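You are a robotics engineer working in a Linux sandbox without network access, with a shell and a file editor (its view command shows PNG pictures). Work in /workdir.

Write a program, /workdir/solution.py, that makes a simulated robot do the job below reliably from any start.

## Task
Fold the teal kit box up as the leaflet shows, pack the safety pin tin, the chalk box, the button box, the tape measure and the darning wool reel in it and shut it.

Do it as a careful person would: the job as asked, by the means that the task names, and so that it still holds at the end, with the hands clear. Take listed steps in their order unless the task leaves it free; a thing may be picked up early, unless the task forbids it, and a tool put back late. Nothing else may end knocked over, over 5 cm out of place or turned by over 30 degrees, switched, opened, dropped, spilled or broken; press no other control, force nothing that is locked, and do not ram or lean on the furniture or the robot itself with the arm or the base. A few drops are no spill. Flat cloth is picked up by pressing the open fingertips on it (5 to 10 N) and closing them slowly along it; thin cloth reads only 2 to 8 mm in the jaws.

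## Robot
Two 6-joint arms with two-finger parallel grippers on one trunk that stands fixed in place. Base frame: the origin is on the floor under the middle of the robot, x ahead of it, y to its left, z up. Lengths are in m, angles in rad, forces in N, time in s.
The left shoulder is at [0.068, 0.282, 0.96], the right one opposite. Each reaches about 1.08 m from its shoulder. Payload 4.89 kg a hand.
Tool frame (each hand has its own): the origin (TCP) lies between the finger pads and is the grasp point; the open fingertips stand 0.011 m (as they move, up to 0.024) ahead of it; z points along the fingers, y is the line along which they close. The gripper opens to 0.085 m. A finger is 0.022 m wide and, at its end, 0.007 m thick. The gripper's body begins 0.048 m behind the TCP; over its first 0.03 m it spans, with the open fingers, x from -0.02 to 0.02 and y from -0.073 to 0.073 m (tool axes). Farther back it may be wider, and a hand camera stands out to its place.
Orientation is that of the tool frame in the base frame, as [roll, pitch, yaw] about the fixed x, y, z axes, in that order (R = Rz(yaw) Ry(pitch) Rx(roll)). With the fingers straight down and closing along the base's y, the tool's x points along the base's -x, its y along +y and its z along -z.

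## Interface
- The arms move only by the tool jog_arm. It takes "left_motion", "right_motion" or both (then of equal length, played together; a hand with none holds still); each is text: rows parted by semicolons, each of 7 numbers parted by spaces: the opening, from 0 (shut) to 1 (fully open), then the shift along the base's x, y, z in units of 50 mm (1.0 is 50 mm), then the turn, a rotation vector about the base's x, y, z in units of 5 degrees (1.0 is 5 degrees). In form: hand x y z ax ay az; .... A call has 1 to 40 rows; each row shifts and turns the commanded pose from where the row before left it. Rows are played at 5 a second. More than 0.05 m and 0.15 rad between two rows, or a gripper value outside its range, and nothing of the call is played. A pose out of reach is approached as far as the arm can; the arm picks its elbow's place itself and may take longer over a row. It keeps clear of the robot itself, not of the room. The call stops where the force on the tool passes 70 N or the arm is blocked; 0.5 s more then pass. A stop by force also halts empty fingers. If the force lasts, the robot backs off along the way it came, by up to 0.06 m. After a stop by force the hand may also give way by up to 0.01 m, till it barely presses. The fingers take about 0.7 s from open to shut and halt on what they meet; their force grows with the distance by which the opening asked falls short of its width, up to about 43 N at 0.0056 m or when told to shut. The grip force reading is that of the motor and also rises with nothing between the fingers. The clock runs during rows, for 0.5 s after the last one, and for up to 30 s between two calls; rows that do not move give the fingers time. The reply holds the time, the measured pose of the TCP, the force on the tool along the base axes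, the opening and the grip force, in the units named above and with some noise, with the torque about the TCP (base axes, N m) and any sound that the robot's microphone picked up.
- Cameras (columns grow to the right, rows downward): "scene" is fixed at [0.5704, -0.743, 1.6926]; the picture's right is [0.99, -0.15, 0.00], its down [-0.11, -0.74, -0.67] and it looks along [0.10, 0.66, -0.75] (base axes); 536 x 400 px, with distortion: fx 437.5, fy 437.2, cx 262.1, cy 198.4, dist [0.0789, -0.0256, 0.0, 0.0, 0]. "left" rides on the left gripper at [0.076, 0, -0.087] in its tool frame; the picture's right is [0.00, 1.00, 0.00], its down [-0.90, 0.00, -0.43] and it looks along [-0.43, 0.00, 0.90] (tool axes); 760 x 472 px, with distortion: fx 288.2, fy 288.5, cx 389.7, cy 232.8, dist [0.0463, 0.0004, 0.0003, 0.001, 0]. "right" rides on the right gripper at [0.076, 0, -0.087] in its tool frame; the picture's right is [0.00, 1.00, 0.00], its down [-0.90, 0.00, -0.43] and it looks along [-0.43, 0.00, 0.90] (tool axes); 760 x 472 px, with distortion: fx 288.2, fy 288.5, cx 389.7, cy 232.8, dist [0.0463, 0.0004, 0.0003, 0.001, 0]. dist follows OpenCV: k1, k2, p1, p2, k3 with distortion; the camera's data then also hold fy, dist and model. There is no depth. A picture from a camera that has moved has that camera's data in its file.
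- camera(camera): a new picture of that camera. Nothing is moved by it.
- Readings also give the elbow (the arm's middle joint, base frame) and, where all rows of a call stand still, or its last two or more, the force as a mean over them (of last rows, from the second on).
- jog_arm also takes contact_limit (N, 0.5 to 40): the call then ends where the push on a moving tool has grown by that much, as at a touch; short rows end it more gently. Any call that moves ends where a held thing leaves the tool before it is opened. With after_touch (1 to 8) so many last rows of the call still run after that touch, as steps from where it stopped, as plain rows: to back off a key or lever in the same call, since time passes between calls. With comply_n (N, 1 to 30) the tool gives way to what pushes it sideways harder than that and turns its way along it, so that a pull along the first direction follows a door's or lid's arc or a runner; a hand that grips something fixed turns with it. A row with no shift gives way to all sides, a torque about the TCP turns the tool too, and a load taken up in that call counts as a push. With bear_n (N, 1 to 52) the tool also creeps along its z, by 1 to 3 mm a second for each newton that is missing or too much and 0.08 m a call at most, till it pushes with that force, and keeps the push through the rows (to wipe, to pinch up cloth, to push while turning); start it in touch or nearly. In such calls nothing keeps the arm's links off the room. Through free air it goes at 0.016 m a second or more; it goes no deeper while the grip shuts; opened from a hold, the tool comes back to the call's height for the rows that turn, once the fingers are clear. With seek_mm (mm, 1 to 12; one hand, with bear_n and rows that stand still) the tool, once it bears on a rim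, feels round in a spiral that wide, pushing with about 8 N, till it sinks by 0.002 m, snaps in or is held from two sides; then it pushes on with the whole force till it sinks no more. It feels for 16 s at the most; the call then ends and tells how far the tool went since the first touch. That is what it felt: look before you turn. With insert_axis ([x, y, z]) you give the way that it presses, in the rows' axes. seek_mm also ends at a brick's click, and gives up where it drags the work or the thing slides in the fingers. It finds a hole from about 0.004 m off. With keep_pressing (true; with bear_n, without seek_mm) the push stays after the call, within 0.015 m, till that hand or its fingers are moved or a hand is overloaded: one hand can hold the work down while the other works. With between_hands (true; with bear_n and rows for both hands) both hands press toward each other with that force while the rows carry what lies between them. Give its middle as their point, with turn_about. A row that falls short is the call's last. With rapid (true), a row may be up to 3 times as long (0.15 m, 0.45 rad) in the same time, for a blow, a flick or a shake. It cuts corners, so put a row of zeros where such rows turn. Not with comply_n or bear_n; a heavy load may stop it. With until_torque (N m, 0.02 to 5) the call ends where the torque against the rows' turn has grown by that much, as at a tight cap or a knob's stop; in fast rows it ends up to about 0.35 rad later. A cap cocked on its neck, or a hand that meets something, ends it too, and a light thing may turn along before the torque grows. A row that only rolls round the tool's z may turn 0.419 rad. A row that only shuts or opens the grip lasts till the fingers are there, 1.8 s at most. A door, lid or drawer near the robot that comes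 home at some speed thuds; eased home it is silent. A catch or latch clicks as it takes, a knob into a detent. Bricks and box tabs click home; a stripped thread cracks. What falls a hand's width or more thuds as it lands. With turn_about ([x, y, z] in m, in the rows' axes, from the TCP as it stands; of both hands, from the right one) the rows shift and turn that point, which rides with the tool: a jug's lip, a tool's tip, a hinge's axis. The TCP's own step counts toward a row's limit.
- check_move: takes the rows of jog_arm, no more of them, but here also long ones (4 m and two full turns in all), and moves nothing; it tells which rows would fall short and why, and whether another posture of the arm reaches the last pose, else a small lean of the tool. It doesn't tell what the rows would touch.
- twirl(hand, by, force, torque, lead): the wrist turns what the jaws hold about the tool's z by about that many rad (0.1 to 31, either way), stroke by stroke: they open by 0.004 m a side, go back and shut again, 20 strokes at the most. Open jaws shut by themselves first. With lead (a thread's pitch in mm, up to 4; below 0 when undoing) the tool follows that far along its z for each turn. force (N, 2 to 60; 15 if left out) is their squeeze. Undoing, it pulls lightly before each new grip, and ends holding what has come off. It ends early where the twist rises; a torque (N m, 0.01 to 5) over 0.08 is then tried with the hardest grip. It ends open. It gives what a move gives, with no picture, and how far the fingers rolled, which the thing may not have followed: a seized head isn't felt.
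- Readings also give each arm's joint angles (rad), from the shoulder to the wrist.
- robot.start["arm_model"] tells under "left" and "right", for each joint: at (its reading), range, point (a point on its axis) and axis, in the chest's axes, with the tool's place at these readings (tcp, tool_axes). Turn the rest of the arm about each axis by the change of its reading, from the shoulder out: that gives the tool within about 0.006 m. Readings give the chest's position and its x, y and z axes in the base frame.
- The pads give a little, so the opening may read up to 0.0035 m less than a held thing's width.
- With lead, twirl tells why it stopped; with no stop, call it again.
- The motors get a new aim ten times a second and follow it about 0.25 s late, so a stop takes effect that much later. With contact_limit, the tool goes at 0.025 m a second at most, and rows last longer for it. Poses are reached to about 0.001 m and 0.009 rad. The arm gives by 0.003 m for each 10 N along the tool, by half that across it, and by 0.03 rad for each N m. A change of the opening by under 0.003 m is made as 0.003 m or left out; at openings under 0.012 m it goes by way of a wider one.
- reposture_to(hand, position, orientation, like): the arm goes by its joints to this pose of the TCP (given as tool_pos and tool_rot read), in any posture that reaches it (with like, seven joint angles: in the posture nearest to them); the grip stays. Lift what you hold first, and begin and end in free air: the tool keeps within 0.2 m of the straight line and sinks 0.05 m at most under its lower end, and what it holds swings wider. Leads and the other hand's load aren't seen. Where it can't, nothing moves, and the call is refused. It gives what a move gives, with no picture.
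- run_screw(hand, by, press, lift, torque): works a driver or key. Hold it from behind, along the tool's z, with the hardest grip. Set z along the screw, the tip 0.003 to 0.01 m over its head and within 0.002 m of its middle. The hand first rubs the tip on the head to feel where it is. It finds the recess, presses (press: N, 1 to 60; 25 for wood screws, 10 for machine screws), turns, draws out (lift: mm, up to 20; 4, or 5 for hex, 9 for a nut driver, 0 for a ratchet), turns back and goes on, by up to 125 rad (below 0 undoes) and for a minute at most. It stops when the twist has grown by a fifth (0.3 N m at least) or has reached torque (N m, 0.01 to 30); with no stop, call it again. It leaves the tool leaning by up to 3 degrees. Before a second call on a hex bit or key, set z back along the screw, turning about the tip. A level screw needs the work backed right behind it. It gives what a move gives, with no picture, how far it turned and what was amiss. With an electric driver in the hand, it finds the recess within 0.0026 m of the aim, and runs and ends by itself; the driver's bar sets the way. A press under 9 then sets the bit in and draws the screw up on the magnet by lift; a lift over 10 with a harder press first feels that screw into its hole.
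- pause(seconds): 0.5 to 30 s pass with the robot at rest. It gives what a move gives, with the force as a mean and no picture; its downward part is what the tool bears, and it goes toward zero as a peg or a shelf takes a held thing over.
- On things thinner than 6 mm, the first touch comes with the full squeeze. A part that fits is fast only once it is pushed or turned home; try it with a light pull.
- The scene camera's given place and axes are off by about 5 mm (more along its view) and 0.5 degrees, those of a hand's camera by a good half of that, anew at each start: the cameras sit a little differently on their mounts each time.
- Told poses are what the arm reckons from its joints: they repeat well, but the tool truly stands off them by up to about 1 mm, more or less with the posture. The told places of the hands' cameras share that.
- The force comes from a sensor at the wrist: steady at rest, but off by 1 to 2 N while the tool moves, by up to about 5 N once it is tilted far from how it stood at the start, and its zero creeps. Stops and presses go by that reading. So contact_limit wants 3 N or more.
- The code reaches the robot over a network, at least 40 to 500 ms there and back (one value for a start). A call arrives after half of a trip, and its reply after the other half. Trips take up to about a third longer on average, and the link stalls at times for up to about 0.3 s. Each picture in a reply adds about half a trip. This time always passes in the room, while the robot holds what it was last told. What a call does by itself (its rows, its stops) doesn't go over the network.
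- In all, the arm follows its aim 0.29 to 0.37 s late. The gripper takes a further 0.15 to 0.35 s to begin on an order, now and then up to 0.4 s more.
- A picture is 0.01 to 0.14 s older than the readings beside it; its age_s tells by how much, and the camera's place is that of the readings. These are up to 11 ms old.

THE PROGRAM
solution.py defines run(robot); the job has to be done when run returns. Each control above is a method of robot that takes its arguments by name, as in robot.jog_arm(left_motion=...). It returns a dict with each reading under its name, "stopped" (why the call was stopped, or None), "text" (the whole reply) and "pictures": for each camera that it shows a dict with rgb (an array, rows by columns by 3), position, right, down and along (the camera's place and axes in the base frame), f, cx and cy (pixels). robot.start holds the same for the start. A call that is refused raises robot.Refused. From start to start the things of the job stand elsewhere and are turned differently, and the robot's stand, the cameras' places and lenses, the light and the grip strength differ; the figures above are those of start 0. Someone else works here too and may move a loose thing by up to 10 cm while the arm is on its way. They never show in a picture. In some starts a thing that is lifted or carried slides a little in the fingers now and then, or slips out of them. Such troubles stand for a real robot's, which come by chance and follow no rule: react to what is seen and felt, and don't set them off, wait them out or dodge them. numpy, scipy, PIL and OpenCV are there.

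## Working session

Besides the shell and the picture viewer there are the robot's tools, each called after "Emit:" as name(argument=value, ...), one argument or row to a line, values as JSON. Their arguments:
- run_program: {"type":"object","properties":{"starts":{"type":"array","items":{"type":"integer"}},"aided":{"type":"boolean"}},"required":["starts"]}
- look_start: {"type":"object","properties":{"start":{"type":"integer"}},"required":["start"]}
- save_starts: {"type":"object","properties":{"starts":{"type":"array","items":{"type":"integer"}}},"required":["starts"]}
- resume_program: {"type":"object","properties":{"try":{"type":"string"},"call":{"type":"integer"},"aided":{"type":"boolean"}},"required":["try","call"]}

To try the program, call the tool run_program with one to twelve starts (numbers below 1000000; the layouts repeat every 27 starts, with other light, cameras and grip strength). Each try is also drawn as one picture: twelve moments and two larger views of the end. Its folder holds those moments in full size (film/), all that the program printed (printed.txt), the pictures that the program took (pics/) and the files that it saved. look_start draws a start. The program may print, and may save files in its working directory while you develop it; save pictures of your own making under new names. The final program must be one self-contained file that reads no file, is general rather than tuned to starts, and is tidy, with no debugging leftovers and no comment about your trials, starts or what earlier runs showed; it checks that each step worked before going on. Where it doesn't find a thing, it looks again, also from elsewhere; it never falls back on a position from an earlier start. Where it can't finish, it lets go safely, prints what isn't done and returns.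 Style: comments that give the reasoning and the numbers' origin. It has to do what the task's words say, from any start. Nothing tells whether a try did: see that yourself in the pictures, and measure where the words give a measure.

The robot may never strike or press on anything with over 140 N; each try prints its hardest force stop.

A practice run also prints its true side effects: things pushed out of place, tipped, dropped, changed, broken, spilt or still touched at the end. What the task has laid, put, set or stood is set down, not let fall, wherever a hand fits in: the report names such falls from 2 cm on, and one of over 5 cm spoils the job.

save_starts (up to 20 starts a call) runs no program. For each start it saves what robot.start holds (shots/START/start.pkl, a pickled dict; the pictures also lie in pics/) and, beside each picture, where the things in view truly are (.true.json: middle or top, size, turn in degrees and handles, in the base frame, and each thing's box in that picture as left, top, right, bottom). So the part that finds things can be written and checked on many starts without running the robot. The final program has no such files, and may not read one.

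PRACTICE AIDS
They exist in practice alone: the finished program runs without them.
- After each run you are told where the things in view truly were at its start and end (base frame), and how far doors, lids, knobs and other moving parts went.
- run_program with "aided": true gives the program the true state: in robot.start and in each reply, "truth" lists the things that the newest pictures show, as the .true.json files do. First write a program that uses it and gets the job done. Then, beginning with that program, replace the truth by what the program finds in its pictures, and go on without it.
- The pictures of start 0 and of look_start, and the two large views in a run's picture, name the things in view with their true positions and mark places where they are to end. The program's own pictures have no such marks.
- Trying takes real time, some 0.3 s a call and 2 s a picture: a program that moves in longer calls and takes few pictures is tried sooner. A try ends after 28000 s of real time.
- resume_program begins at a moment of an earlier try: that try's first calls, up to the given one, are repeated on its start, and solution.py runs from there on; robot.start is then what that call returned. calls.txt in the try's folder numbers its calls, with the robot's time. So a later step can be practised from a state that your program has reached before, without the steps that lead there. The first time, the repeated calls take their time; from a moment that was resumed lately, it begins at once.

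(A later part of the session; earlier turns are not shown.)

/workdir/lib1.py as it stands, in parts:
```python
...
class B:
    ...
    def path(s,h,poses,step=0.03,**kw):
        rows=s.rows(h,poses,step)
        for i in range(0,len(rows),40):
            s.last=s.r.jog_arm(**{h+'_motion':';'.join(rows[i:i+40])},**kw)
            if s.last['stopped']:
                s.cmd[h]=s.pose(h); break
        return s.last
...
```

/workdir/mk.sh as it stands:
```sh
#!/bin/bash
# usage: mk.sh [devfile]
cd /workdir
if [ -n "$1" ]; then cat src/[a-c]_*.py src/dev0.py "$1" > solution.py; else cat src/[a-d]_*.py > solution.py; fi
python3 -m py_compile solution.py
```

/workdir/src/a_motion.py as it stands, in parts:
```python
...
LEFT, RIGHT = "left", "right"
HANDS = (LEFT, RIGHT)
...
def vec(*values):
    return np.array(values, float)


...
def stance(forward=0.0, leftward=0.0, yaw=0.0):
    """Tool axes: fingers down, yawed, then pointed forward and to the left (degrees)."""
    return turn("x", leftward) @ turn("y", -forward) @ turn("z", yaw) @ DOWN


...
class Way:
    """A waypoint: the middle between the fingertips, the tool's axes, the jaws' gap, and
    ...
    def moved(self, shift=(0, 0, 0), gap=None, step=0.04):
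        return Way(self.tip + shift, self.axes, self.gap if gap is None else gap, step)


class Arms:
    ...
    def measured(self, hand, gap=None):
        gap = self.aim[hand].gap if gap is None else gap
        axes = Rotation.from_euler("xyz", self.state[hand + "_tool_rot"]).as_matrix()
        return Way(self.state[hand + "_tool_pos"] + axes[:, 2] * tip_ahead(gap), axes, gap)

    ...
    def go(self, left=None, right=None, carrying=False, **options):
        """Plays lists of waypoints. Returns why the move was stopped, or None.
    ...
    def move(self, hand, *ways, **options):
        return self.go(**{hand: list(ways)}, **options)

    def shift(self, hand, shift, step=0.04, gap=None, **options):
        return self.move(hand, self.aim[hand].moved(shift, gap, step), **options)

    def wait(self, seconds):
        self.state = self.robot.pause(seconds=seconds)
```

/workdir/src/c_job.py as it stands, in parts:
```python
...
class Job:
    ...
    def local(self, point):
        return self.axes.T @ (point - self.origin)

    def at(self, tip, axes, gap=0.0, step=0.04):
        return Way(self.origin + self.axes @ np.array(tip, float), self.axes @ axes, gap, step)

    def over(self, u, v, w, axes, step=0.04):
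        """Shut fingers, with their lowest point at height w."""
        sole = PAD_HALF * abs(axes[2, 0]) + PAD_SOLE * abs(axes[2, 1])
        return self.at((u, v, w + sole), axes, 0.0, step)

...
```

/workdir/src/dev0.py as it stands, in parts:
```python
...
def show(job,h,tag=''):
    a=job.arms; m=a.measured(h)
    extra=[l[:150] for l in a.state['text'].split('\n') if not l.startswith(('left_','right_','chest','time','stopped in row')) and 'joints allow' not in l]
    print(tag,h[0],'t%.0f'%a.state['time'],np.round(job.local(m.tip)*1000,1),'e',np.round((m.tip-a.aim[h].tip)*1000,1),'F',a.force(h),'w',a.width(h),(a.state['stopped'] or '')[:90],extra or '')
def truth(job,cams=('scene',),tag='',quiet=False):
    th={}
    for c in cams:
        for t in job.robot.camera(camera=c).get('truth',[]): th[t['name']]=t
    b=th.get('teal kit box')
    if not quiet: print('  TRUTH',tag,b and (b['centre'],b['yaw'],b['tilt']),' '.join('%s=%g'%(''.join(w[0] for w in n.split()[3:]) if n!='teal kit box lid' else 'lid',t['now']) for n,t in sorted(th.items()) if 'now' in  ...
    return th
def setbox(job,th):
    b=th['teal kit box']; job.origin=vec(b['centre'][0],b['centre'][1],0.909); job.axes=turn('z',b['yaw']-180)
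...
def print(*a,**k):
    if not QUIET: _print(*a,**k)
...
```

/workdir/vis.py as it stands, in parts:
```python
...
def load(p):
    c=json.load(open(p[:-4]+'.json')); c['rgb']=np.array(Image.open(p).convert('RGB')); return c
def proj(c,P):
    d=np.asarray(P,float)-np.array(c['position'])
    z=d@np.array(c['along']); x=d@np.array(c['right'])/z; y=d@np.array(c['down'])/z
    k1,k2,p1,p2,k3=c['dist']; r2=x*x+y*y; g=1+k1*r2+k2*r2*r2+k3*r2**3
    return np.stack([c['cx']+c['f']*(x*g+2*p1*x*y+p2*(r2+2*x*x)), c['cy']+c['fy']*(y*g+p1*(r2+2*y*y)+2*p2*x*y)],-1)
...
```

```bash
cd /workdir && cat src/dev0.py && echo ------- && cat src/dev.py && echo ------ && sed -n '/^def run/,$p' runs/036_start3/solution.py && cat vis.py
```

```text
# ---- dev helpers
np.set_printoptions(precision=4,suppress=True,linewidth=160)
def show(job,h,tag=''):
    a=job.arms; m=a.measured(h)
    extra=[l[:150] for l in a.state['text'].split('\n') if not l.startswith(('left_','right_','chest','time','stopped in row')) and 'joints allow' not in l]
    print(tag,h[0],'t%.0f'%a.state['time'],np.round(job.local(m.tip)*1000,1),'e',np.round((m.tip-a.aim[h].tip)*1000,1),'F',a.force(h),'w',a.width(h),(a.state['stopped'] or '')[:90],extra or '')
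def truth(job,cams=('scene',),tag='',quiet=False):
    th={}
    for c in cams:
        for t in job.robot.camera(camera=c).get('truth',[]): th[t['name']]=t
    b=th.get('teal kit box')
    if not quiet: print('  TRUTH',tag,b and (b['centre'],b['yaw'],b['tilt']),' '.join('%s=%g'%(''.join(w[0] for w in n.split()[3:]) if n!='teal kit box lid' else 'lid',t['now']) for n,t in sorted(th.items()) if 'now' in t))
    return th
def setbox(job,th):
    b=th['teal kit box']; job.origin=vec(b['centre'][0],b['centre'][1],0.909); job.axes=turn('z',b['yaw']-180)
DEV=True
import pickle, os
class Tape:
    """Records calls; replays the first n calls of an earlier try."""
    def __init__(s,robot,run=None,n=0):
        s.r=robot; s.Refused=robot.Refused; s.n=n; s.i=0
        if run:
            s.log=pickle.load(open('/workdir/runs/%s/log.pkl'%run,'rb'))[:n+1]
        else: s.log=[('start',{},robot.start)]
        s.start=s.log[0][2]
        global QUIET; QUIET=n>0
    def __getattr__(s,name):
        def f(**kw):
            global QUIET
            s.i+=1
            if s.i<=s.n:
                nm,k,rep=s.log[s.i]
                if nm!=name or k!=kw: _print('REPLAY MISMATCH at',s.i,nm,name)
                if s.i==s.n: QUIET=False
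                return rep
            rep=getattr(s.r,name)(**kw); s.log.append((name,kw,rep)); return rep
        return f
    def mark(s,tag): print('== call',s.i,tag)
    def save(s): pickle.dump(s.log,open('log.pkl','wb'))
QUIET=False
_print=print
def print(*a,**k):
    if not QUIET: _print(*a,**k)
def run(robot):
    res=()
    for r,n in RESUME:
        if abs(pickle.load(open('/workdir/runs/%s/log.pkl'%r,'rb'))[n][2].get('time',-1)-robot.start.get('time',-5))<0.3: res=(r,n)
    if RESUME and not res: res=RESUME[0]; _print('NO RESUME MATCH',robot.start.get('time'))
    t=Tape(robot,*res)
    try: dev(t)
    finally: t.mark('end'); t.save()
-------
RESUME=[]
def dev(robot):
    j=Job(robot); a=j.arms
    setbox(j,truth(j,('left',)))
    j.fold_tucks(); setbox(j,truth(j,('right','scene'))); robot.mark('tucks')
    j.lift_lid(); robot.mark('lifted')
    j.raise_back_wall()
    a.move(LEFT,a.aim[LEFT].moved(0.12*W),j.over(0,0.15,0.15,stance()))
    setbox(j,truth(j,('left','scene'))); robot.mark('open')
    j.shut()
    a.wait(5); truth(j,('right','scene','left'))
------
def run(robot):
    res=()
    for r,n in RESUME:
        if abs(pickle.load(open('/workdir/runs/%s/log.pkl'%r,'rb'))[n][2].get('time',-1)-robot.start.get('time',-5))<0.3: res=(r,n)
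    if RESUME and not res: res=RESUME[0]; _print('NO RESUME MATCH',robot.start.get('time'))
    t=Tape(robot,*res)
    try: dev(t)
    finally: t.mark('end'); t.save()
RESUME=[('033_start0',56),('033_start3',57)]
def dev(robot):
    j=Job(robot); a=j.arms
    setbox(j,truth(j,('scene','right','left'),quiet=True))
    j.draw_near()
    setbox(j,truth(j,('left',))); robot.mark('slid')
    j.fold_side(LEFT,1); truth(j,('left',))
    a.shift(RIGHT,vec(0,-0.02,0.08))
    j.fold_side(RIGHT,-1); setbox(j,truth(j,('right','scene'))); robot.mark('sides')
    a.shift(LEFT,vec(0,0,0.008))
    j.fold_ear(RIGHT,-1,-1)
    j.fold_ear(RIGHT,1,-1); robot.mark('back ears')
    H=stance(0,20)
    a.go([a.aim[LEFT].moved(vec(0,0.03,0.08)),a.aim[LEFT].moved(vec(0,0.1,0.1))],[a.aim[RIGHT].moved(gap=0),j.over(0,-0.05,0.1,H)])
    a.move(RIGHT,*j.hold_ways(0,-0.03,H,15))
    j.fold_ear(LEFT,1,1)
    j.fold_ear(LEFT,-1,1); setbox(j,truth(j,('scene','left'))); robot.mark('ears')
    j.curl_inner_wall(); truth(j,('left',)); robot.mark('curled')
    R=j.roll_way
    w0=R(0,6,20,25,gap=0,clear=0.008)
    a.move(LEFT,w0.moved(vec(0,0.005,0.05)),w0.moved(step=0.015),R(0,15,30,25,gap=0),R(20,20,35,25,gap=0),R(35,18,35,25,gap=0.013),R(50,18,35,25,gap=0.025),R(70,18,40,25,0.03,gap=0.03),
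           R(88,18,55,25,.025),R(90,25,70,25,.024))
    show(j,LEFT,'A90'); truth(j,('left',))
    a.move(LEFT,R(90,35,90,25,.024),R(90,50,100,20,.026),R(90,55,108,10,.032),R(90,55,116,0,.036),j.at((0.04,0.0875-0.00625,0.02),stance(),0.0125,0.004))
    a.move(LEFT,j.at((0.04,0.0875-0.005,0.02),stance(),0.009,0.004))
    show(j,LEFT,'pinch %g'%a.state['left_finger_force']); truth(j,('left','right')); robot.mark('pinched')
    P=stance(40,20)
    def poke(w,step=0.04): return j.at(vec(-0.06,0.0795,w)-0.011*P[:,0]*np.sign(-P[2,0]),P,0,step)
    a.move(RIGHT,j.over(0,-0.03,0.10,H,0.03),j.over(-0.05,0.03,0.1,P),poke(0.075),poke(0.062,0.006))
    show(j,RIGHT,'above'); truth(j,('right','scene')); robot.mark('above')
    for w in (0.045,0.035,0.030):
        a.move(RIGHT,poke(w,0.003)); show(j,RIGHT,w); show(j,LEFT,a.state['left_finger_force']); truth(j,('right',))
    a.wait(2); robot.mark('pressed')
    a.move(RIGHT,poke(0.075,0.01),j.over(-0.05,0.0,0.1,P)); truth(j,('right',))
    a.move(LEFT,j.at((0.04,0.082,0.02),stance(),0.04,0.01)); a.wait(0.5); truth(j,('left','right'))
import numpy as np, cv2, json
from PIL import Image
def load(p):
    c=json.load(open(p[:-4]+'.json')); c['rgb']=np.array(Image.open(p).convert('RGB')); return c
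def proj(c,P):
    d=np.asarray(P,float)-np.array(c['position'])
    z=d@np.array(c['along']); x=d@np.array(c['right'])/z; y=d@np.array(c['down'])/z
    k1,k2,p1,p2,k3=c['dist']; r2=x*x+y*y; g=1+k1*r2+k2*r2*r2+k3*r2**3
    return np.stack([c['cx']+c['f']*(x*g+2*p1*x*y+p2*(r2+2*x*x)), c['cy']+c['fy']*(y*g+p1*(r2+2*y*y)+2*p2*x*y)],-1)
def ortho(c,x0,x1,y0,y1,z,res=0.0004):
    # picture: up=+x, left=+y
    X,Y=np.meshgrid(np.arange(x1,x0,-res),np.arange(y1,y0,-res),indexing='ij')
    uv=proj(c,np.stack([X,Y,np.full_like(X,z)],-1)).astype(np.float32)
    return cv2.remap(c['rgb'],uv[...,0],uv[...,1],cv2.INTER_CUBIC)
def ray(c,u,v):
    K=np.array([[c['f'],0,c['cx']],[0,c['fy'],c['cy']],[0,0,1.]])
    x,y=cv2.undistortPoints(np.array([[[u,v]]],float),K,np.array(c['dist'],float))[0,0]
    return np.array(c['position']),np.array(c['along'])+x*np.array(c['right'])+y*np.array(c['down'])
def onz(c,u,v,z):
    o,d=ray(c,u,v); return o+d*(z-o[2])/d[2]
```

View /workdir/start0/pics/000_scene.png

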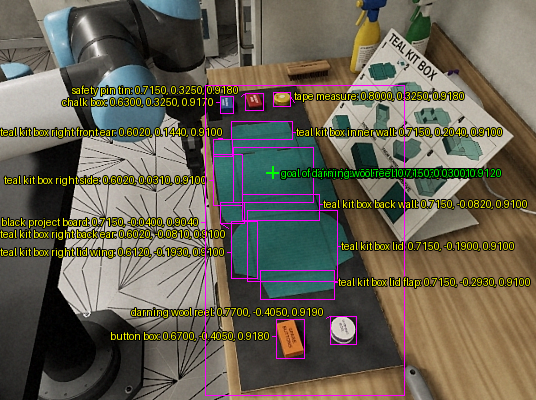

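```bash
cd /workdir && ls runs runs/039_start3 runs/039_start3/pics shots/0 shots/0/pics && cat shots/0/pics/000_scene.true.json | head -120 && cat kin.py lg.py
```

```text
runs:
003_start0
004_start0
005_start0
006_start0
007_start0
008_start0
009_start0
010_start0
011_start0
012_start0
013_start0
014_start0
015_start0
016_start0
017_start0
018_start0
019_start0
020_start0
021_start0
022_start0
023_start0
024_start0
025_start0
026_start0
027_start0
028_start0
029_start0
030_start0
031_start0
032_start0
032_start3
033_start0
033_start3
034_start0
035_start0
036_start3
037_start3
038_start3
039_start3

runs/039_start3:
calls.txt
film
film.png
log.pkl
pics
printed.txt
solution.py

runs/039_start3/pics:
109_left.json
109_left.png
120_right.json
120_right.png
130_right.json
130_right.png
141_right.json
141_right.png
143_right.json
143_right.png
144_scene.json
144_scene.png
155_left.json
155_left.png
156_scene.json
156_scene.png
159_right.json
159_right.png
160_scene.json
160_scene.png
161_left.json
161_left.png
163_right.json
163_right.png
164_scene.json
164_scene.png
165_left.json
165_left.png
167_right.json
167_right.png
168_scene.json
168_scene.png
169_left.json
169_left.png
172_right.json
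172_right.png
173_scene.json
173_scene.png
174_left.json
174_left.png
177_right.json
177_right.png
178_scene.json
178_scene.png
179_left.json
179_left.png

shots/0:
pics
start.pkl

shots/0/pics:
000_left.json
000_left.png
000_left.true.json
000_right.json
000_right.png
000_right.true.json
000_scene.json
000_scene.png
000_scene.true.json
{"time_s": 0.0, "things": [{"name": "teal kit box", "centre": [0.715, 0.031, 0.91], "size": [0.173, 0.173, 0.003], "yaw": 180.0, "tilt": 0, "foot_top_z": [0.909, 0.912], "box": [233, 147, 313, 202]}, {"name": "safety pin tin", "centre": [0.715, 0.325, 0.918], "size": [0.06, 0.04, 0.018], "yaw": -86.0, "tilt": 0, "foot_top_z": [0.909, 0.927], "box": [245, 93, 263, 110]}, {"name": "teal kit box inside", "top": [0.715, 0.03, 0.912], "size": [0.146, 0.136], "yaw": 180.0}, {"name": "chalk box", "centre": [0.63, 0.325, 0.917], "size": [0.054, 0.044, 0.017], "yaw": -93.0, "tilt": 0, "foot_top_z": [0.909, 0.926], "box": [220, 96, 233, 113]}, {"name": "button box", "centre": [0.67, -0.405, 0.918], "size": [0.06, 0.034, 0.018], "yaw": -85.0, "tilt": 0, "foot_top_z": [0.909, 0.927], "box": [276, 319, 304, 358]}, {"name": "tape measure", "centre": [0.8, 0.325, 0.918], "size": [0.05, 0.05, 0.018], "yaw": -90.0, "tilt": 0, "foot_top_z": [0.909, 0.927], "box": [273, 92, 290, 106]}, {"name": "darning wool reel", "centre": [0.77, -0.405, 0.919], "size": [0.044, 0.044, 0.02], "yaw": -90.0, "tilt": 0, "foot_top_z": [0.909, 0.929], "box": [330, 316, 356, 344]}, {"name": "teal kit box right lid wing", "centre": [0.612, -0.193, 0.91], "handles": [[0.596, -0.206, 0.91]], "moves": "turns", "axis": [0.0, 1.0, 0.0], "pivot": [0.633, -0.19, 0.91], "now": 0.0, "shut_open": [90.0, 0.0], "box": [231, 221, 257, 278]}, {"name": "teal kit box right back ear", "centre": [0.602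, -0.081, 0.91], "handles": [[0.606, -0.104, 0.91]], "moves": "turns", "axis": [-1.0, 0.0, 0.0], "pivot": [0.601, -0.052, 0.91], "now": 0.0, "shut_open": [90.0, 0.0], "box": [220, 202, 244, 223]}, {"name": "teal kit box lid", "centre": [0.715, -0.19, 0.91], "moves": "turns", "axis": [-1.0, 0.0, 0.0], "pivot": [0.715, -0.108, 0.91], "now": 0.0, "shut_open": [90.0, 0.0], "box": [247, 210, 337, 281]}, {"name": "teal kit box back wall", "centre": [0.715, -0.082, 0.91], "moves": "turns", "axis": [-1.0, 0.0, 0.0], "pivot": [0.715, -0.055, 0.91], "now": -0.0, "shut_open": [90.0, 0.0], "box": [242, 194, 319, 220]}, {"name": "teal kit box right side", "centre": [0.602, 0.031, 0.91], "moves": "turns", "axis": [0.0, 1.0, 0.0], "pivot": [0.629, 0.031, 0.91], "now": -0.0, "shut_open": [90.0, 0.0], "box": [213, 154, 242, 205]}, {"name": "teal kit box right front ear", "centre": [0.602, 0.144, 0.91], "handles": [[0.606, 0.167, 0.91]], "moves": "turns", "axis": [1.0, 0.0, 0.0], "pivot": [0.601, 0.115, 0.91], "now": -0.0, "shut_open": [90.0, 0.0], "box": [213, 139, 232, 156]}, {"name": "black project board", "centre": [0.715, -0.04, 0.904], "size": [0.88, 0.29, 0.009], "yaw": -90.0, "tilt": 0, "foot_top_z": [0.9, 0.909], "box": [205, 85, 404, 395]}, {"name": "teal kit box lid flap", "centre": [0.715, -0.293, 0.91], "handles": [[0.715, -0.308, 0.91]], "moves": "turns", "axis": [-1.0, 0.0, 0.0], "pivot": [0.715, -0.271, 0.91], "now": 0.0, "shut_open": [90.0, 0.0], "box": [260, 270, 334, 299]}, {"name": "teal kit box inner wall", "centre": [0.715, 0.204, 0.91], "handles": [[0.715, 0.222, 0.91]], "moves": "turns", "axis": [1.0, 0.0, 0.0], "pivot": [0.715, 0.178, 0.91], "now": -0.0, "shut_open": [90.0, 0.0], "box": [231, 121, 292, 139]}]}import numpy as np, pickle
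from scipy.spatial.transform import Rotation as Rot
def rv(v):
    v=np.asarray(v,float); a=np.linalg.norm(v)
    if a<1e-12: return np.eye(3)
    k=v/a; K=np.array([[0,-k[2],k[1]],[k[2],0,-k[0]],[-k[1],k[0],0]])
    return np.eye(3)+np.sin(a)*K+(1-np.cos(a))*K@K
S=pickle.load(open('/workdir/shots/0/start.pkl','rb'))
IDX=[0,1,3,4,5,6]
class Arm:
    def __init__(s,h,st=S):
        m=st['arm_model'][h]; c=np.array(st['chest position'])
        s.q0=np.array(m['at'])[IDX]; s.rng=np.array(m['range'])[IDX]
        s.pt=np.array(m['point'])[IDX]+c; s.ax=np.array(m['axis'])[IDX]; s.ax/=np.linalg.norm(s.ax,axis=1)[:,None]
        s.tcp=np.array(m['tcp'])+c; s.R=np.array(m['tool_axes']).T
    def fk(s,q):
        R=np.eye(3); t=np.zeros(3); P=[];A=[]
        for i in range(6):
            P.append(R@s.pt[i]+t); A.append(R@s.ax[i])
            r=rv(s.ax[i]*(q[i]-s.q0[i])); t=t+R@(s.pt[i]-r@s.pt[i]); R=R@r
        return R@s.tcp+t,R@s.R,np.array(P),np.array(A)
    def ik(s,p,R,q=None,it=60):
        q=s.q0.copy() if q is None else q.copy()
        for k in range(it):
            pp,RR,P,A=s.fk(q)
            e=np.r_[p-pp,0.3*Rot.from_matrix(R@RR.T).as_rotvec()]
            if np.linalg.norm(e)<1e-4: break
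            J=np.r_[np.cross(A,pp-P).T,0.3*A.T]
            dq=J.T@np.linalg.solve(J@J.T+1e-4*np.eye(6),e)
            dq*=min(1,0.3/np.abs(dq).max())
            q=np.clip(q+dq,s.rng[:,0],s.rng[:,1])
        return q,np.linalg.norm(e)
DOWN=np.array([[-1,0,0],[0,1,0],[0,0,-1.]])
if __name__=='__main__':
    for h in ['left','right']:
        a=Arm(h)
        for name,w in [('down',[0,0,0]),('fwd15',[0,-.26,0]),('fwd30',[0,-.52,0]),('fwd45',[0,-.78,0]),('back20',[0,.35,0]),('to-y30',[-.52,0,0]),('to+y30',[.52,0,0]),('to-y60',[-1.05,0,0]),('to+y60',[1.05,0,0])]:
            out=[]
            for y in [-0.45,-0.3,-0.15,0,0.15,0.3,0.45]:
                q=None; x=0.5
                while x<1.3:
                    qq,e=a.ik(np.array([x,y,0.935]),rv(w)@DOWN,q)
                    if e>1e-3 or qq[2]<0.2: break
                    q=qq; x+=0.01
                out.append(round(x-0.01,2))
            print(h,name,out)
import pickle,sys,numpy as np
np.set_printoptions(precision=1,suppress=True,linewidth=170)
L=pickle.load(open(f'/workdir/runs/{sys.argv[1]}/log.pkl','rb')); lo=int(sys.argv[2]); hi=int(sys.argv[3])
cmd={h:np.array(L[0][2][h+'_tool_pos'],float) for h in ('left','right')}
for i,(n,k,r) in enumerate(L):
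    if n!='jog_arm': continue
    s=''
    for h in cmd:
        if h+'_motion' in k:
            rows=np.array([[float(x) for x in w.split()] for w in k[h+'_motion'].split(';')]); cmd[h]=cmd[h]+rows[:,1:4].sum(0)*.05
            s+=' %s%d'%(h[0].upper(),len(rows))
        else: s+=' '+h[0]
        s+=' e%s F%s'%((np.array(r[h+'_tool_pos'])-cmd[h])*1000,np.array(r[h+'_contact_force']))
    ex=[l[:260] for l in r['text'].split('\n') if not l.startswith(('left_','right_','chest','time')) and 'joints allow' not in l]
    if lo<=i<=hi: print(i,'t%.0f'%r['time'],s,ex or '')
```

View /workdir/runs/039_start3/pics/155_left.png

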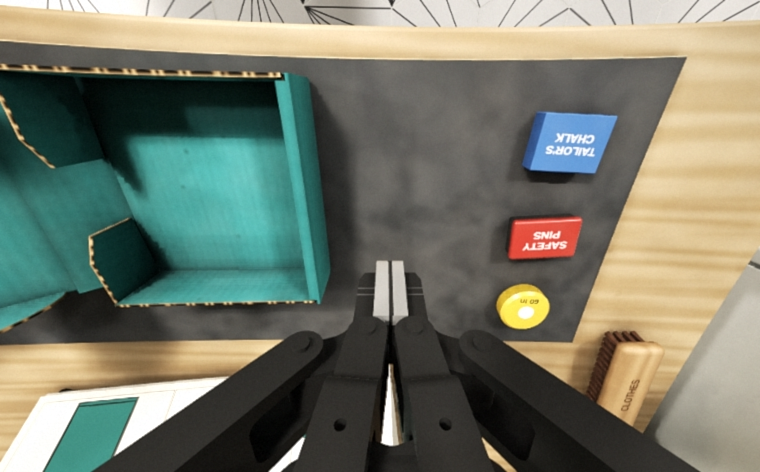

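View /workdir/runs/039_start3/film.png

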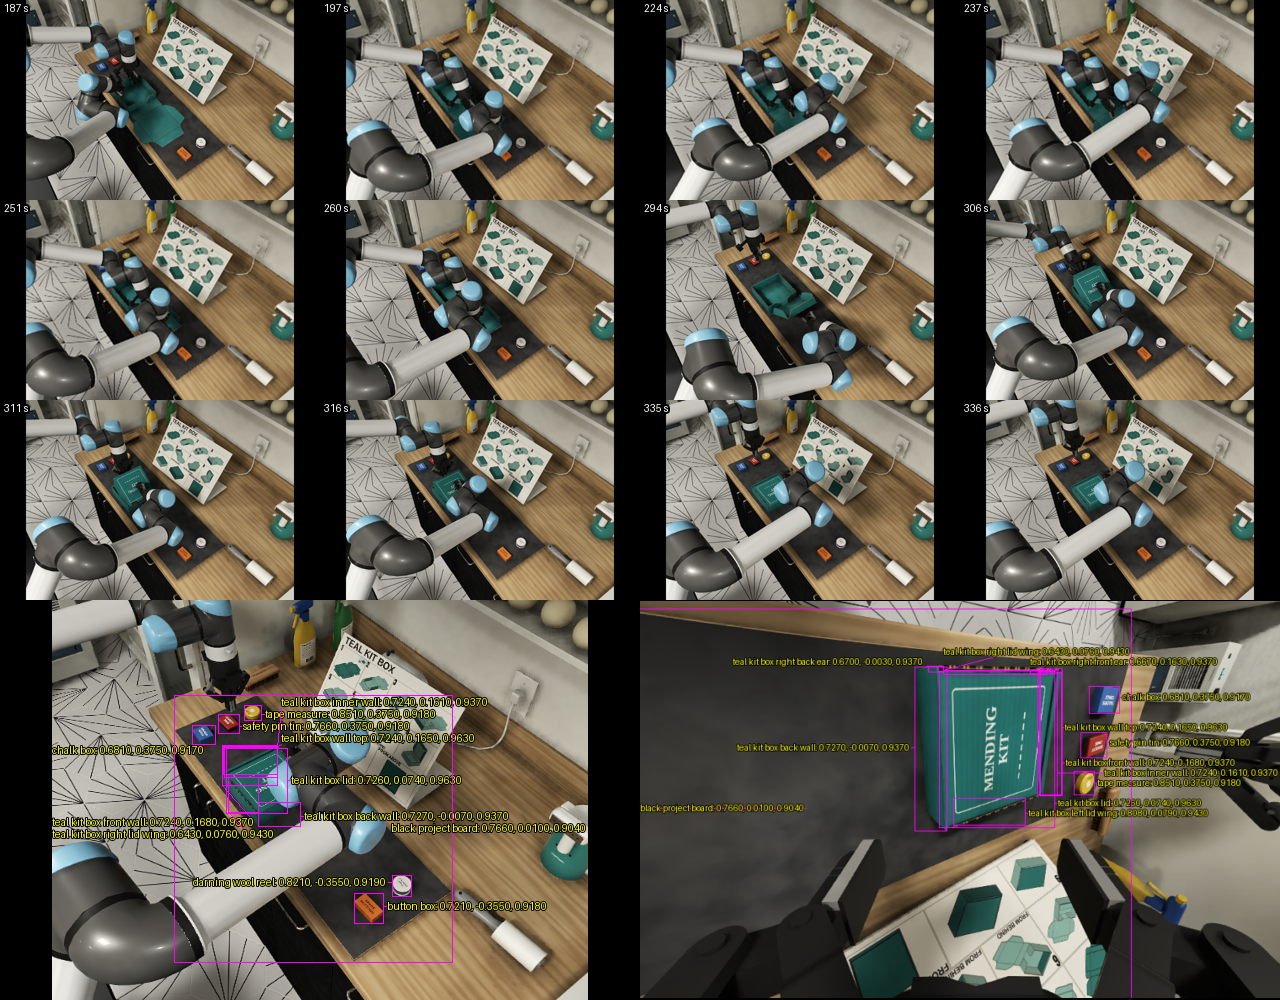

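```bash
cd /workdir && cat > v/col.py <<'E'
import sys; sys.path.insert(0,'/workdir')
from vis import *
np.set_printoptions(precision=0,suppress=True,linewidth=200)
for s in range(0,27,2):
    for cam in ('left','right','scene'):
        c=load(f'shots/{s}/pics/000_{cam}.png'); T={t['name']:t for t in json.load(open(f'shots/{s}/pics/000_scene.true.json'))['things']}
        T.update({t['name']:t for t in json.load(open(f'shots/{s}/pics/000_{cam}.true.json'))['things']})
        b=np.array(T['teal kit box']['centre'])
        def col(P):
            uv=proj(c,P).round().astype(int).reshape(-1,2); ok=(uv[:,0]>=0)&(uv[:,0]<c['rgb'].shape[1])&(uv[:,1]>=0)&(uv[:,1]<c['rgb'].shape[0])
            return np.median(c['rgb'][uv[ok,1],uv[ok,0]],0) if ok.any() else np.zeros(3)
        g=np.array([(i,j,0) for i in np.linspace(-1,1,7) for j in np.linspace(-1,1,7)])
        out=[col(b+g*.06),col(b+[0,.235,0]+g*[.1,.012,0])]
        for n in ['safety pin tin','chalk box','button box','tape measure','darning wool reel']:
            out.append(col(np.array(T[n]['centre'])+[0,0,.009]+g*.014) if n in T else np.zeros(3))
        print(s,cam[0],*out)
E
python3 v/col.py; python3 - <<'E'
import pickle
s=pickle.load(open('/workdir/shots/0/start.pkl','rb'))
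print(s.keys()); print({k:(v if k!='rgb' else v.shape) for k,v in s['pictures']['left'].items()})
E
```

```text
0 l [ 44. 104.  97.] [49. 47. 44.] [149.  45.  37.] [ 79. 100. 149.] [0. 0. 0.] [197. 167.  53.] [0. 0. 0.]
0 r [39. 93. 85.] [46. 45. 41.] [139.  61.  48.] [0. 0. 0.] [188. 111.  46.] [188. 159.  52.] [196. 191. 178.]
0 s [41. 98. 93.] [46. 44. 40.] [148.  69.  58.] [ 82.  97. 133.] [199. 118.  49.] [190. 162.  73.] [210. 204. 193.]
2 l [ 47. 106. 103.] [48. 46. 44.] [145.  71.  63.] [ 82.  95. 142.] [131.  70.  38.] [195. 160.  54.] [197. 187. 174.]
2 r [ 45. 102. 100.] [49. 46. 45.] [0. 0. 0.] [0. 0. 0.] [17. 19. 17.] [0. 0. 0.] [176. 169. 160.]
2 s [ 57. 112. 101.] [58. 48. 42.] [162.  42.  33.] [ 69.  86. 129.] [184.  81.  35.] [224. 162.  48.] [218. 187. 166.]
4 l [ 47. 115. 115.] [54. 56. 57.] [167.  54.  48.] [ 64. 104. 176.] [0. 0. 0.] [218. 197.  68.] [0. 0. 0.]
4 r [ 53. 120. 114.] [57. 54. 52.] [0. 0. 0.] [0. 0. 0.] [223. 133.  62.] [222. 188.  73.] [22. 25. 22.]
4 s [ 58. 133. 129.] [61. 61. 58.] [108.  64.  57.] [28. 26. 24.] [241. 151.  70.] [241. 213. 105.] [255. 255. 253.]
6 l [ 43. 101.  96.] [38. 38. 36.] [134.  71.  64.] [ 91. 108. 142.] [0. 0. 0.] [163. 135.  42.] [0. 0. 0.]
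6 r [ 49. 115. 108.] [0. 0. 0.] [0. 0. 0.] [0. 0. 0.] [203. 121.  55.] [0. 0. 0.] [20. 23. 19.]
6 s [ 48. 114. 110.] [44. 44. 43.] [145.  68.  60.] [ 60.  89. 143.] [198. 115.  60.] [182. 150.  49.] [208. 203. 197.]
8 l [ 47. 103. 105.] [63. 62. 66.] [189. 105. 104.] [ 95. 127. 195.] [0. 0. 0.] [226. 196.  77.] [224. 219. 222.]
8 r [31. 82. 86.] [34. 35. 37.] [124.  62.  61.] [ 67. 109. 183.] [30. 30. 32.] [34. 35. 37.] [32. 33. 35.]
8 s [ 49. 115. 119.] [70. 69. 71.] [192.  82.  79.] [103. 132. 203.] [214. 132.  86.] [241. 211.  83.] [221. 217. 218.]
10 l [ 75. 161. 161.] [72. 70. 70.] [202. 120. 114.] [100. 136. 199.] [0. 0. 0.] [247. 219.  83.] [0. 0. 0.]
10 r [ 74. 161. 162.] [73. 72. 72.] [207. 124. 117.] [0. 0. 0.] [250. 171.  86.] [251. 226.  96.] [26. 29. 28.]
10 s [ 70. 152. 150.] [69. 65. 66.] [184.  78.  70.] [ 85. 115. 179.] [234. 165.  95.] [224. 195.  71.] [223. 215. 214.]
12 l [43. 96. 91.] [45. 42. 40.] [143.  70.  63.] [ 98. 115. 149.] [0. 0. 0.] [184. 155.  51.] [0. 0. 0.]
12 r [ 63. 138. 134.] [62. 60. 58.] [0. 0. 0.] [0. 0. 0.] [253. 156.  70.] [0. 0. 0.] [232. 224. 227.]
12 s [ 53. 120. 115.] [56. 54. 51.] [158.  62.  52.] [ 86. 114. 167.] [11. 10.  9.] [213. 181.  59.] [211. 206. 200.]
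14 l [52. 90. 87.] [62. 58. 57.] [191.  92.  85.] [ 94. 116. 185.] [0. 0. 0.] [241. 198.  67.] [0. 0. 0.]
14 r [ 45. 102. 104.] [59. 59. 61.] [181.  90.  85.] [ 81. 114. 189.] [232. 138.  65.] [233. 207.  78.] [25. 25. 27.]
14 s [42. 98. 96.] [49. 47. 46.] [149.  73.  65.] [ 64.  92. 151.] [196. 117.  52.] [200. 171.  78.] [224. 219. 211.]
16 l [ 64. 141. 135.] [62. 60. 57.] [180. 111. 101.] [107. 133. 179.] [226. 135.  64.] [211. 177.  68.] [250. 245. 236.]
16 r [ 73. 148. 139.] [65. 58. 53.] [0. 0. 0.] [0. 0. 0.] [254. 159.  71.] [0. 0. 0.] [255. 254. 242.]
16 s [ 62. 139. 134.] [64. 62. 59.] [169.  85.  78.] [ 91. 120. 179.] [209. 128.  75.] [211. 180.  65.] [186. 186. 179.]
18 l [ 55. 114. 108.] [57. 54. 51.] [175.  75.  68.] [ 94. 114. 157.] [0. 0. 0.] [209. 177.  64.] [0. 0. 0.]
18 r [ 65. 131. 118.] [67. 59. 53.] [0. 0. 0.] [0. 0. 0.] [218. 117.  57.] [238. 194. 100.] [252. 236. 219.]
18 s [ 65. 141. 134.] [70. 65. 61.] [196.  91.  80.] [110. 127. 176.] [231. 137.  71.] [240. 207.  77.] [254. 247. 238.]
20 l [42. 99. 95.] [41. 40. 38.] [121.  66.  59.] [19. 21. 21.] [0. 0. 0.] [184. 152.  53.] [180. 174. 166.]
20 r [ 47. 108. 105.] [46. 44. 42.] [0. 0. 0.] [0. 0. 0.] [116. 106.  56.] [0. 0. 0.] [16. 17. 16.]
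20 s [ 51. 119. 118.] [47. 48. 47.] [127.  46.  42.] [ 66.  93. 144.] [194. 106.  48.] [205. 176.  70.] [220. 217. 209.]
22 l [33. 85. 83.] [44. 46. 44.] [148.  92.  85.] [103. 123. 155.] [167.  99.  43.] [183. 162.  56.] [161. 164. 157.]
22 r [38. 95. 97.] [30. 33. 34.] [35. 39. 38.] [ 69. 112. 188.] [22. 27. 26.] [32. 35. 34.] [207. 217. 220.]
22 s [40. 95. 93.] [52. 51. 50.] [156.  46.  40.] [ 65.  99. 163.] [206. 121.  61.] [208. 176.  60.] [205. 199. 195.]
24 l [ 70. 134. 135.] [70. 70. 70.] [189.  85.  79.] [ 83. 123. 200.] [0. 0. 0.] [246. 223.  86.] [0. 0. 0.]
24 r [ 67. 142. 136.] [67. 62. 59.] [0. 0. 0.] [0. 0. 0.] [252. 160.  71.] [242. 204. 110.] [148. 137. 130.]
24 s [ 64. 139. 135.] [63. 59. 58.] [177.  79.  69.] [34. 32. 29.] [224. 138.  67.] [228. 195.  90.] [243. 234. 224.]
26 l [ 42.  99. 100.] [42. 42. 43.] [151.  90.  85.] [ 83. 100. 143.] [0. 0. 0.] [183. 157.  53.] [0. 0. 0.]
26 r [ 53. 127. 132.] [56. 61. 62.] [0. 0. 0.] [0. 0. 0.] [195. 118.  61.] [235. 211.  77.] [18. 22. 22.]
26 s [ 49. 121. 124.] [52. 55. 57.] [154.  75.  71.] [100. 126. 173.] [177. 104.  49.] [211. 188.  68.] [203. 206. 206.]
dict_keys(['stopped', 'text', 'time', 'left_tool_pos', 'left_tool_rot', 'left_contact_force', 'left_ft_torque', 'left_width', 'left_finger_force', 'left_joint angles', 'left_elbow', 'right_tool_pos', 'right_tool_rot', 'right_contact_force', 'right_ft_torque', 'right_width', 'right_finger_force', 'right_joint angles', 'right_elbow', 'chest position', 'chest axes', 'pictures', 'arm_model'])
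{'position': array([0.4713, 0.313 , 1.2672]), 'right': array([ 0.0011,  1.    , -0.0011]), 'down': array([ 9.037e-01, -5.000e-04,  4.281e-01]), 'along': array([ 0.4281, -0.0015, -0.9037]), 'f': 288.2, 'cx': 389.7, 'cy': 232.8, 'fy': 288.5, 'dist': array([0.0463, 0.0004, 0.0003, 0.001 , 0.    ]), 'model': 'radial', 'age_s': 0.024, 'rgb': (472, 760, 3)}
```

View /workdir/shots/0/pics/000_right.png

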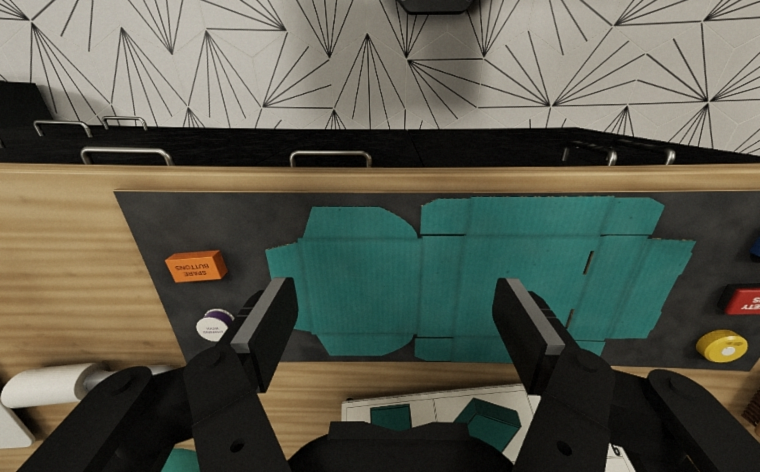

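```bash
cd /workdir && cp src/dev.py v/dev_039.py && cat > src/dev.py <<'E'
RESUME=[]
ITEMS=[('safety pin tin',LEFT,0.060,0,-90,(0,.046)),('chalk box',LEFT,0.044,-90,-90,(-.003,-.004)),('button box',RIGHT,0.060,0,90,(0,-.0515)),
       ('tape measure',LEFT,0.050,0,0,(.048,-.004)),('darning wool reel',RIGHT,0.044,0,0,(-.051,-.004))]
def dev(robot):
    j=Job(robot); a=j.arms
    th={t['name']:t for t in robot.start['truth']}
    setbox(j,th)
    for yaw,vl,vr,u in ((90,.10,-.25,0),(-90,.12,-.25,0),(0,.14,-.17,-.02)):
        if yaw==-90: a.go([j.at((u,vl,.17),stance())],[j.at((u,vr,.17),stance())])
        L=j.at((u,vl,.17),stance(0,0,yaw)); R=j.at((u,vr,.17),stance(0,0,-yaw))
        a.go([L,L],[R,R]); show(j,LEFT); show(j,RIGHT)
        th.update(truth(j,HANDS,quiet=True))
    S=stance()
    a.go([j.over(-.03,.10,.015,S),j.over(-.03,.10,-.002,S,.006)],[j.over(-.03,-.2,.015,S),j.over(-.03,-.2,-.002,S,.006)])
    show(j,LEFT); show(j,RIGHT)
    a.go([j.over(-.02,.14,.13,S)],[j.over(-.02,-.17,.13,S)])
    th.update(truth(j,HANDS,quiet=True)); setbox(j,th)
    for name,hand,width,y0,y1,(u,v) in ITEMS:
      for attempt in range(3):
        def pose(w,step=.04,gap=width+.02):
            t=th[name]; yaw=y0+((t['yaw']+180)%180-90 if t['size'][0]!=t['size'][1] else 0)
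            return Way(vec(*t['centre'][:2],0.909+w),stance(0,0,yaw),gap,step)
        for w in (.09,.035):
            c0=th[name]['centre']
            a.move(hand,a.aim[hand].moved(vec(0,0,max(0,0.909+w-a.aim[hand].tip[2]))),pose(w),pose(w)); th.update(truth(j,(hand,),quiet=True))
            if np.hypot(*(vec(*c0)-th[name]['centre'])[:2])>.002: print(name,'MOVED',w,c0,th[name])
        a.move(hand,pose(.035),pose(.0055,.012))
        a.move(hand,pose(.0055,gap=width-.0025),pose(.0055,gap=width-.0025),pose(.0055,gap=width-.0025))
        g=a.width(hand),a.state[hand+'_finger_force']
        P=stance(0,0,y1); gap=width-.0025
        st=a.move(hand,pose(.10,.03,gap),j.at((u,v,.10),P,gap),j.at((u,v,.10),P,gap),carrying=True)
        th.update(truth(j,(hand,),quiet=True)); m=a.measured(hand)
        print(name[:6],g,a.width(hand),'inhand',np.round(m.axes.T@(th[name]['centre']-m.tip)*1000),th[name]['tilt'],st)
        if st: 
            show(j,hand); a.wait(1); th.update(truth(j,(hand,'scene'),quiet=True)); print(th[name]); continue
        st=a.move(hand,j.at((u,v,.025),P,gap,.025),carrying=True)
        if st: 
            show(j,hand); a.wait(1); th.update(truth(j,(hand,'scene'),quiet=True)); print(th[name]); continue
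        st=a.move(hand,j.at((u,v,.006),P,gap,.005),carrying=True,contact_limit=4)
        show(j,hand,'  down')
        a.shift(hand,(0,0,0),gap=width+.005); a.shift(hand,(0,0,0.09))
        th.update(truth(j,(hand,),quiet=True)); print('  at',np.round(j.local(vec(*th[name]['centre']))*1000),th[name]['yaw'])
        a.move(hand,j.at((-.02,.2 if hand==LEFT else -.2,.13),S,width+.005))
        break
E
./mk.sh src/dev.py
```

```text
(no output)
```

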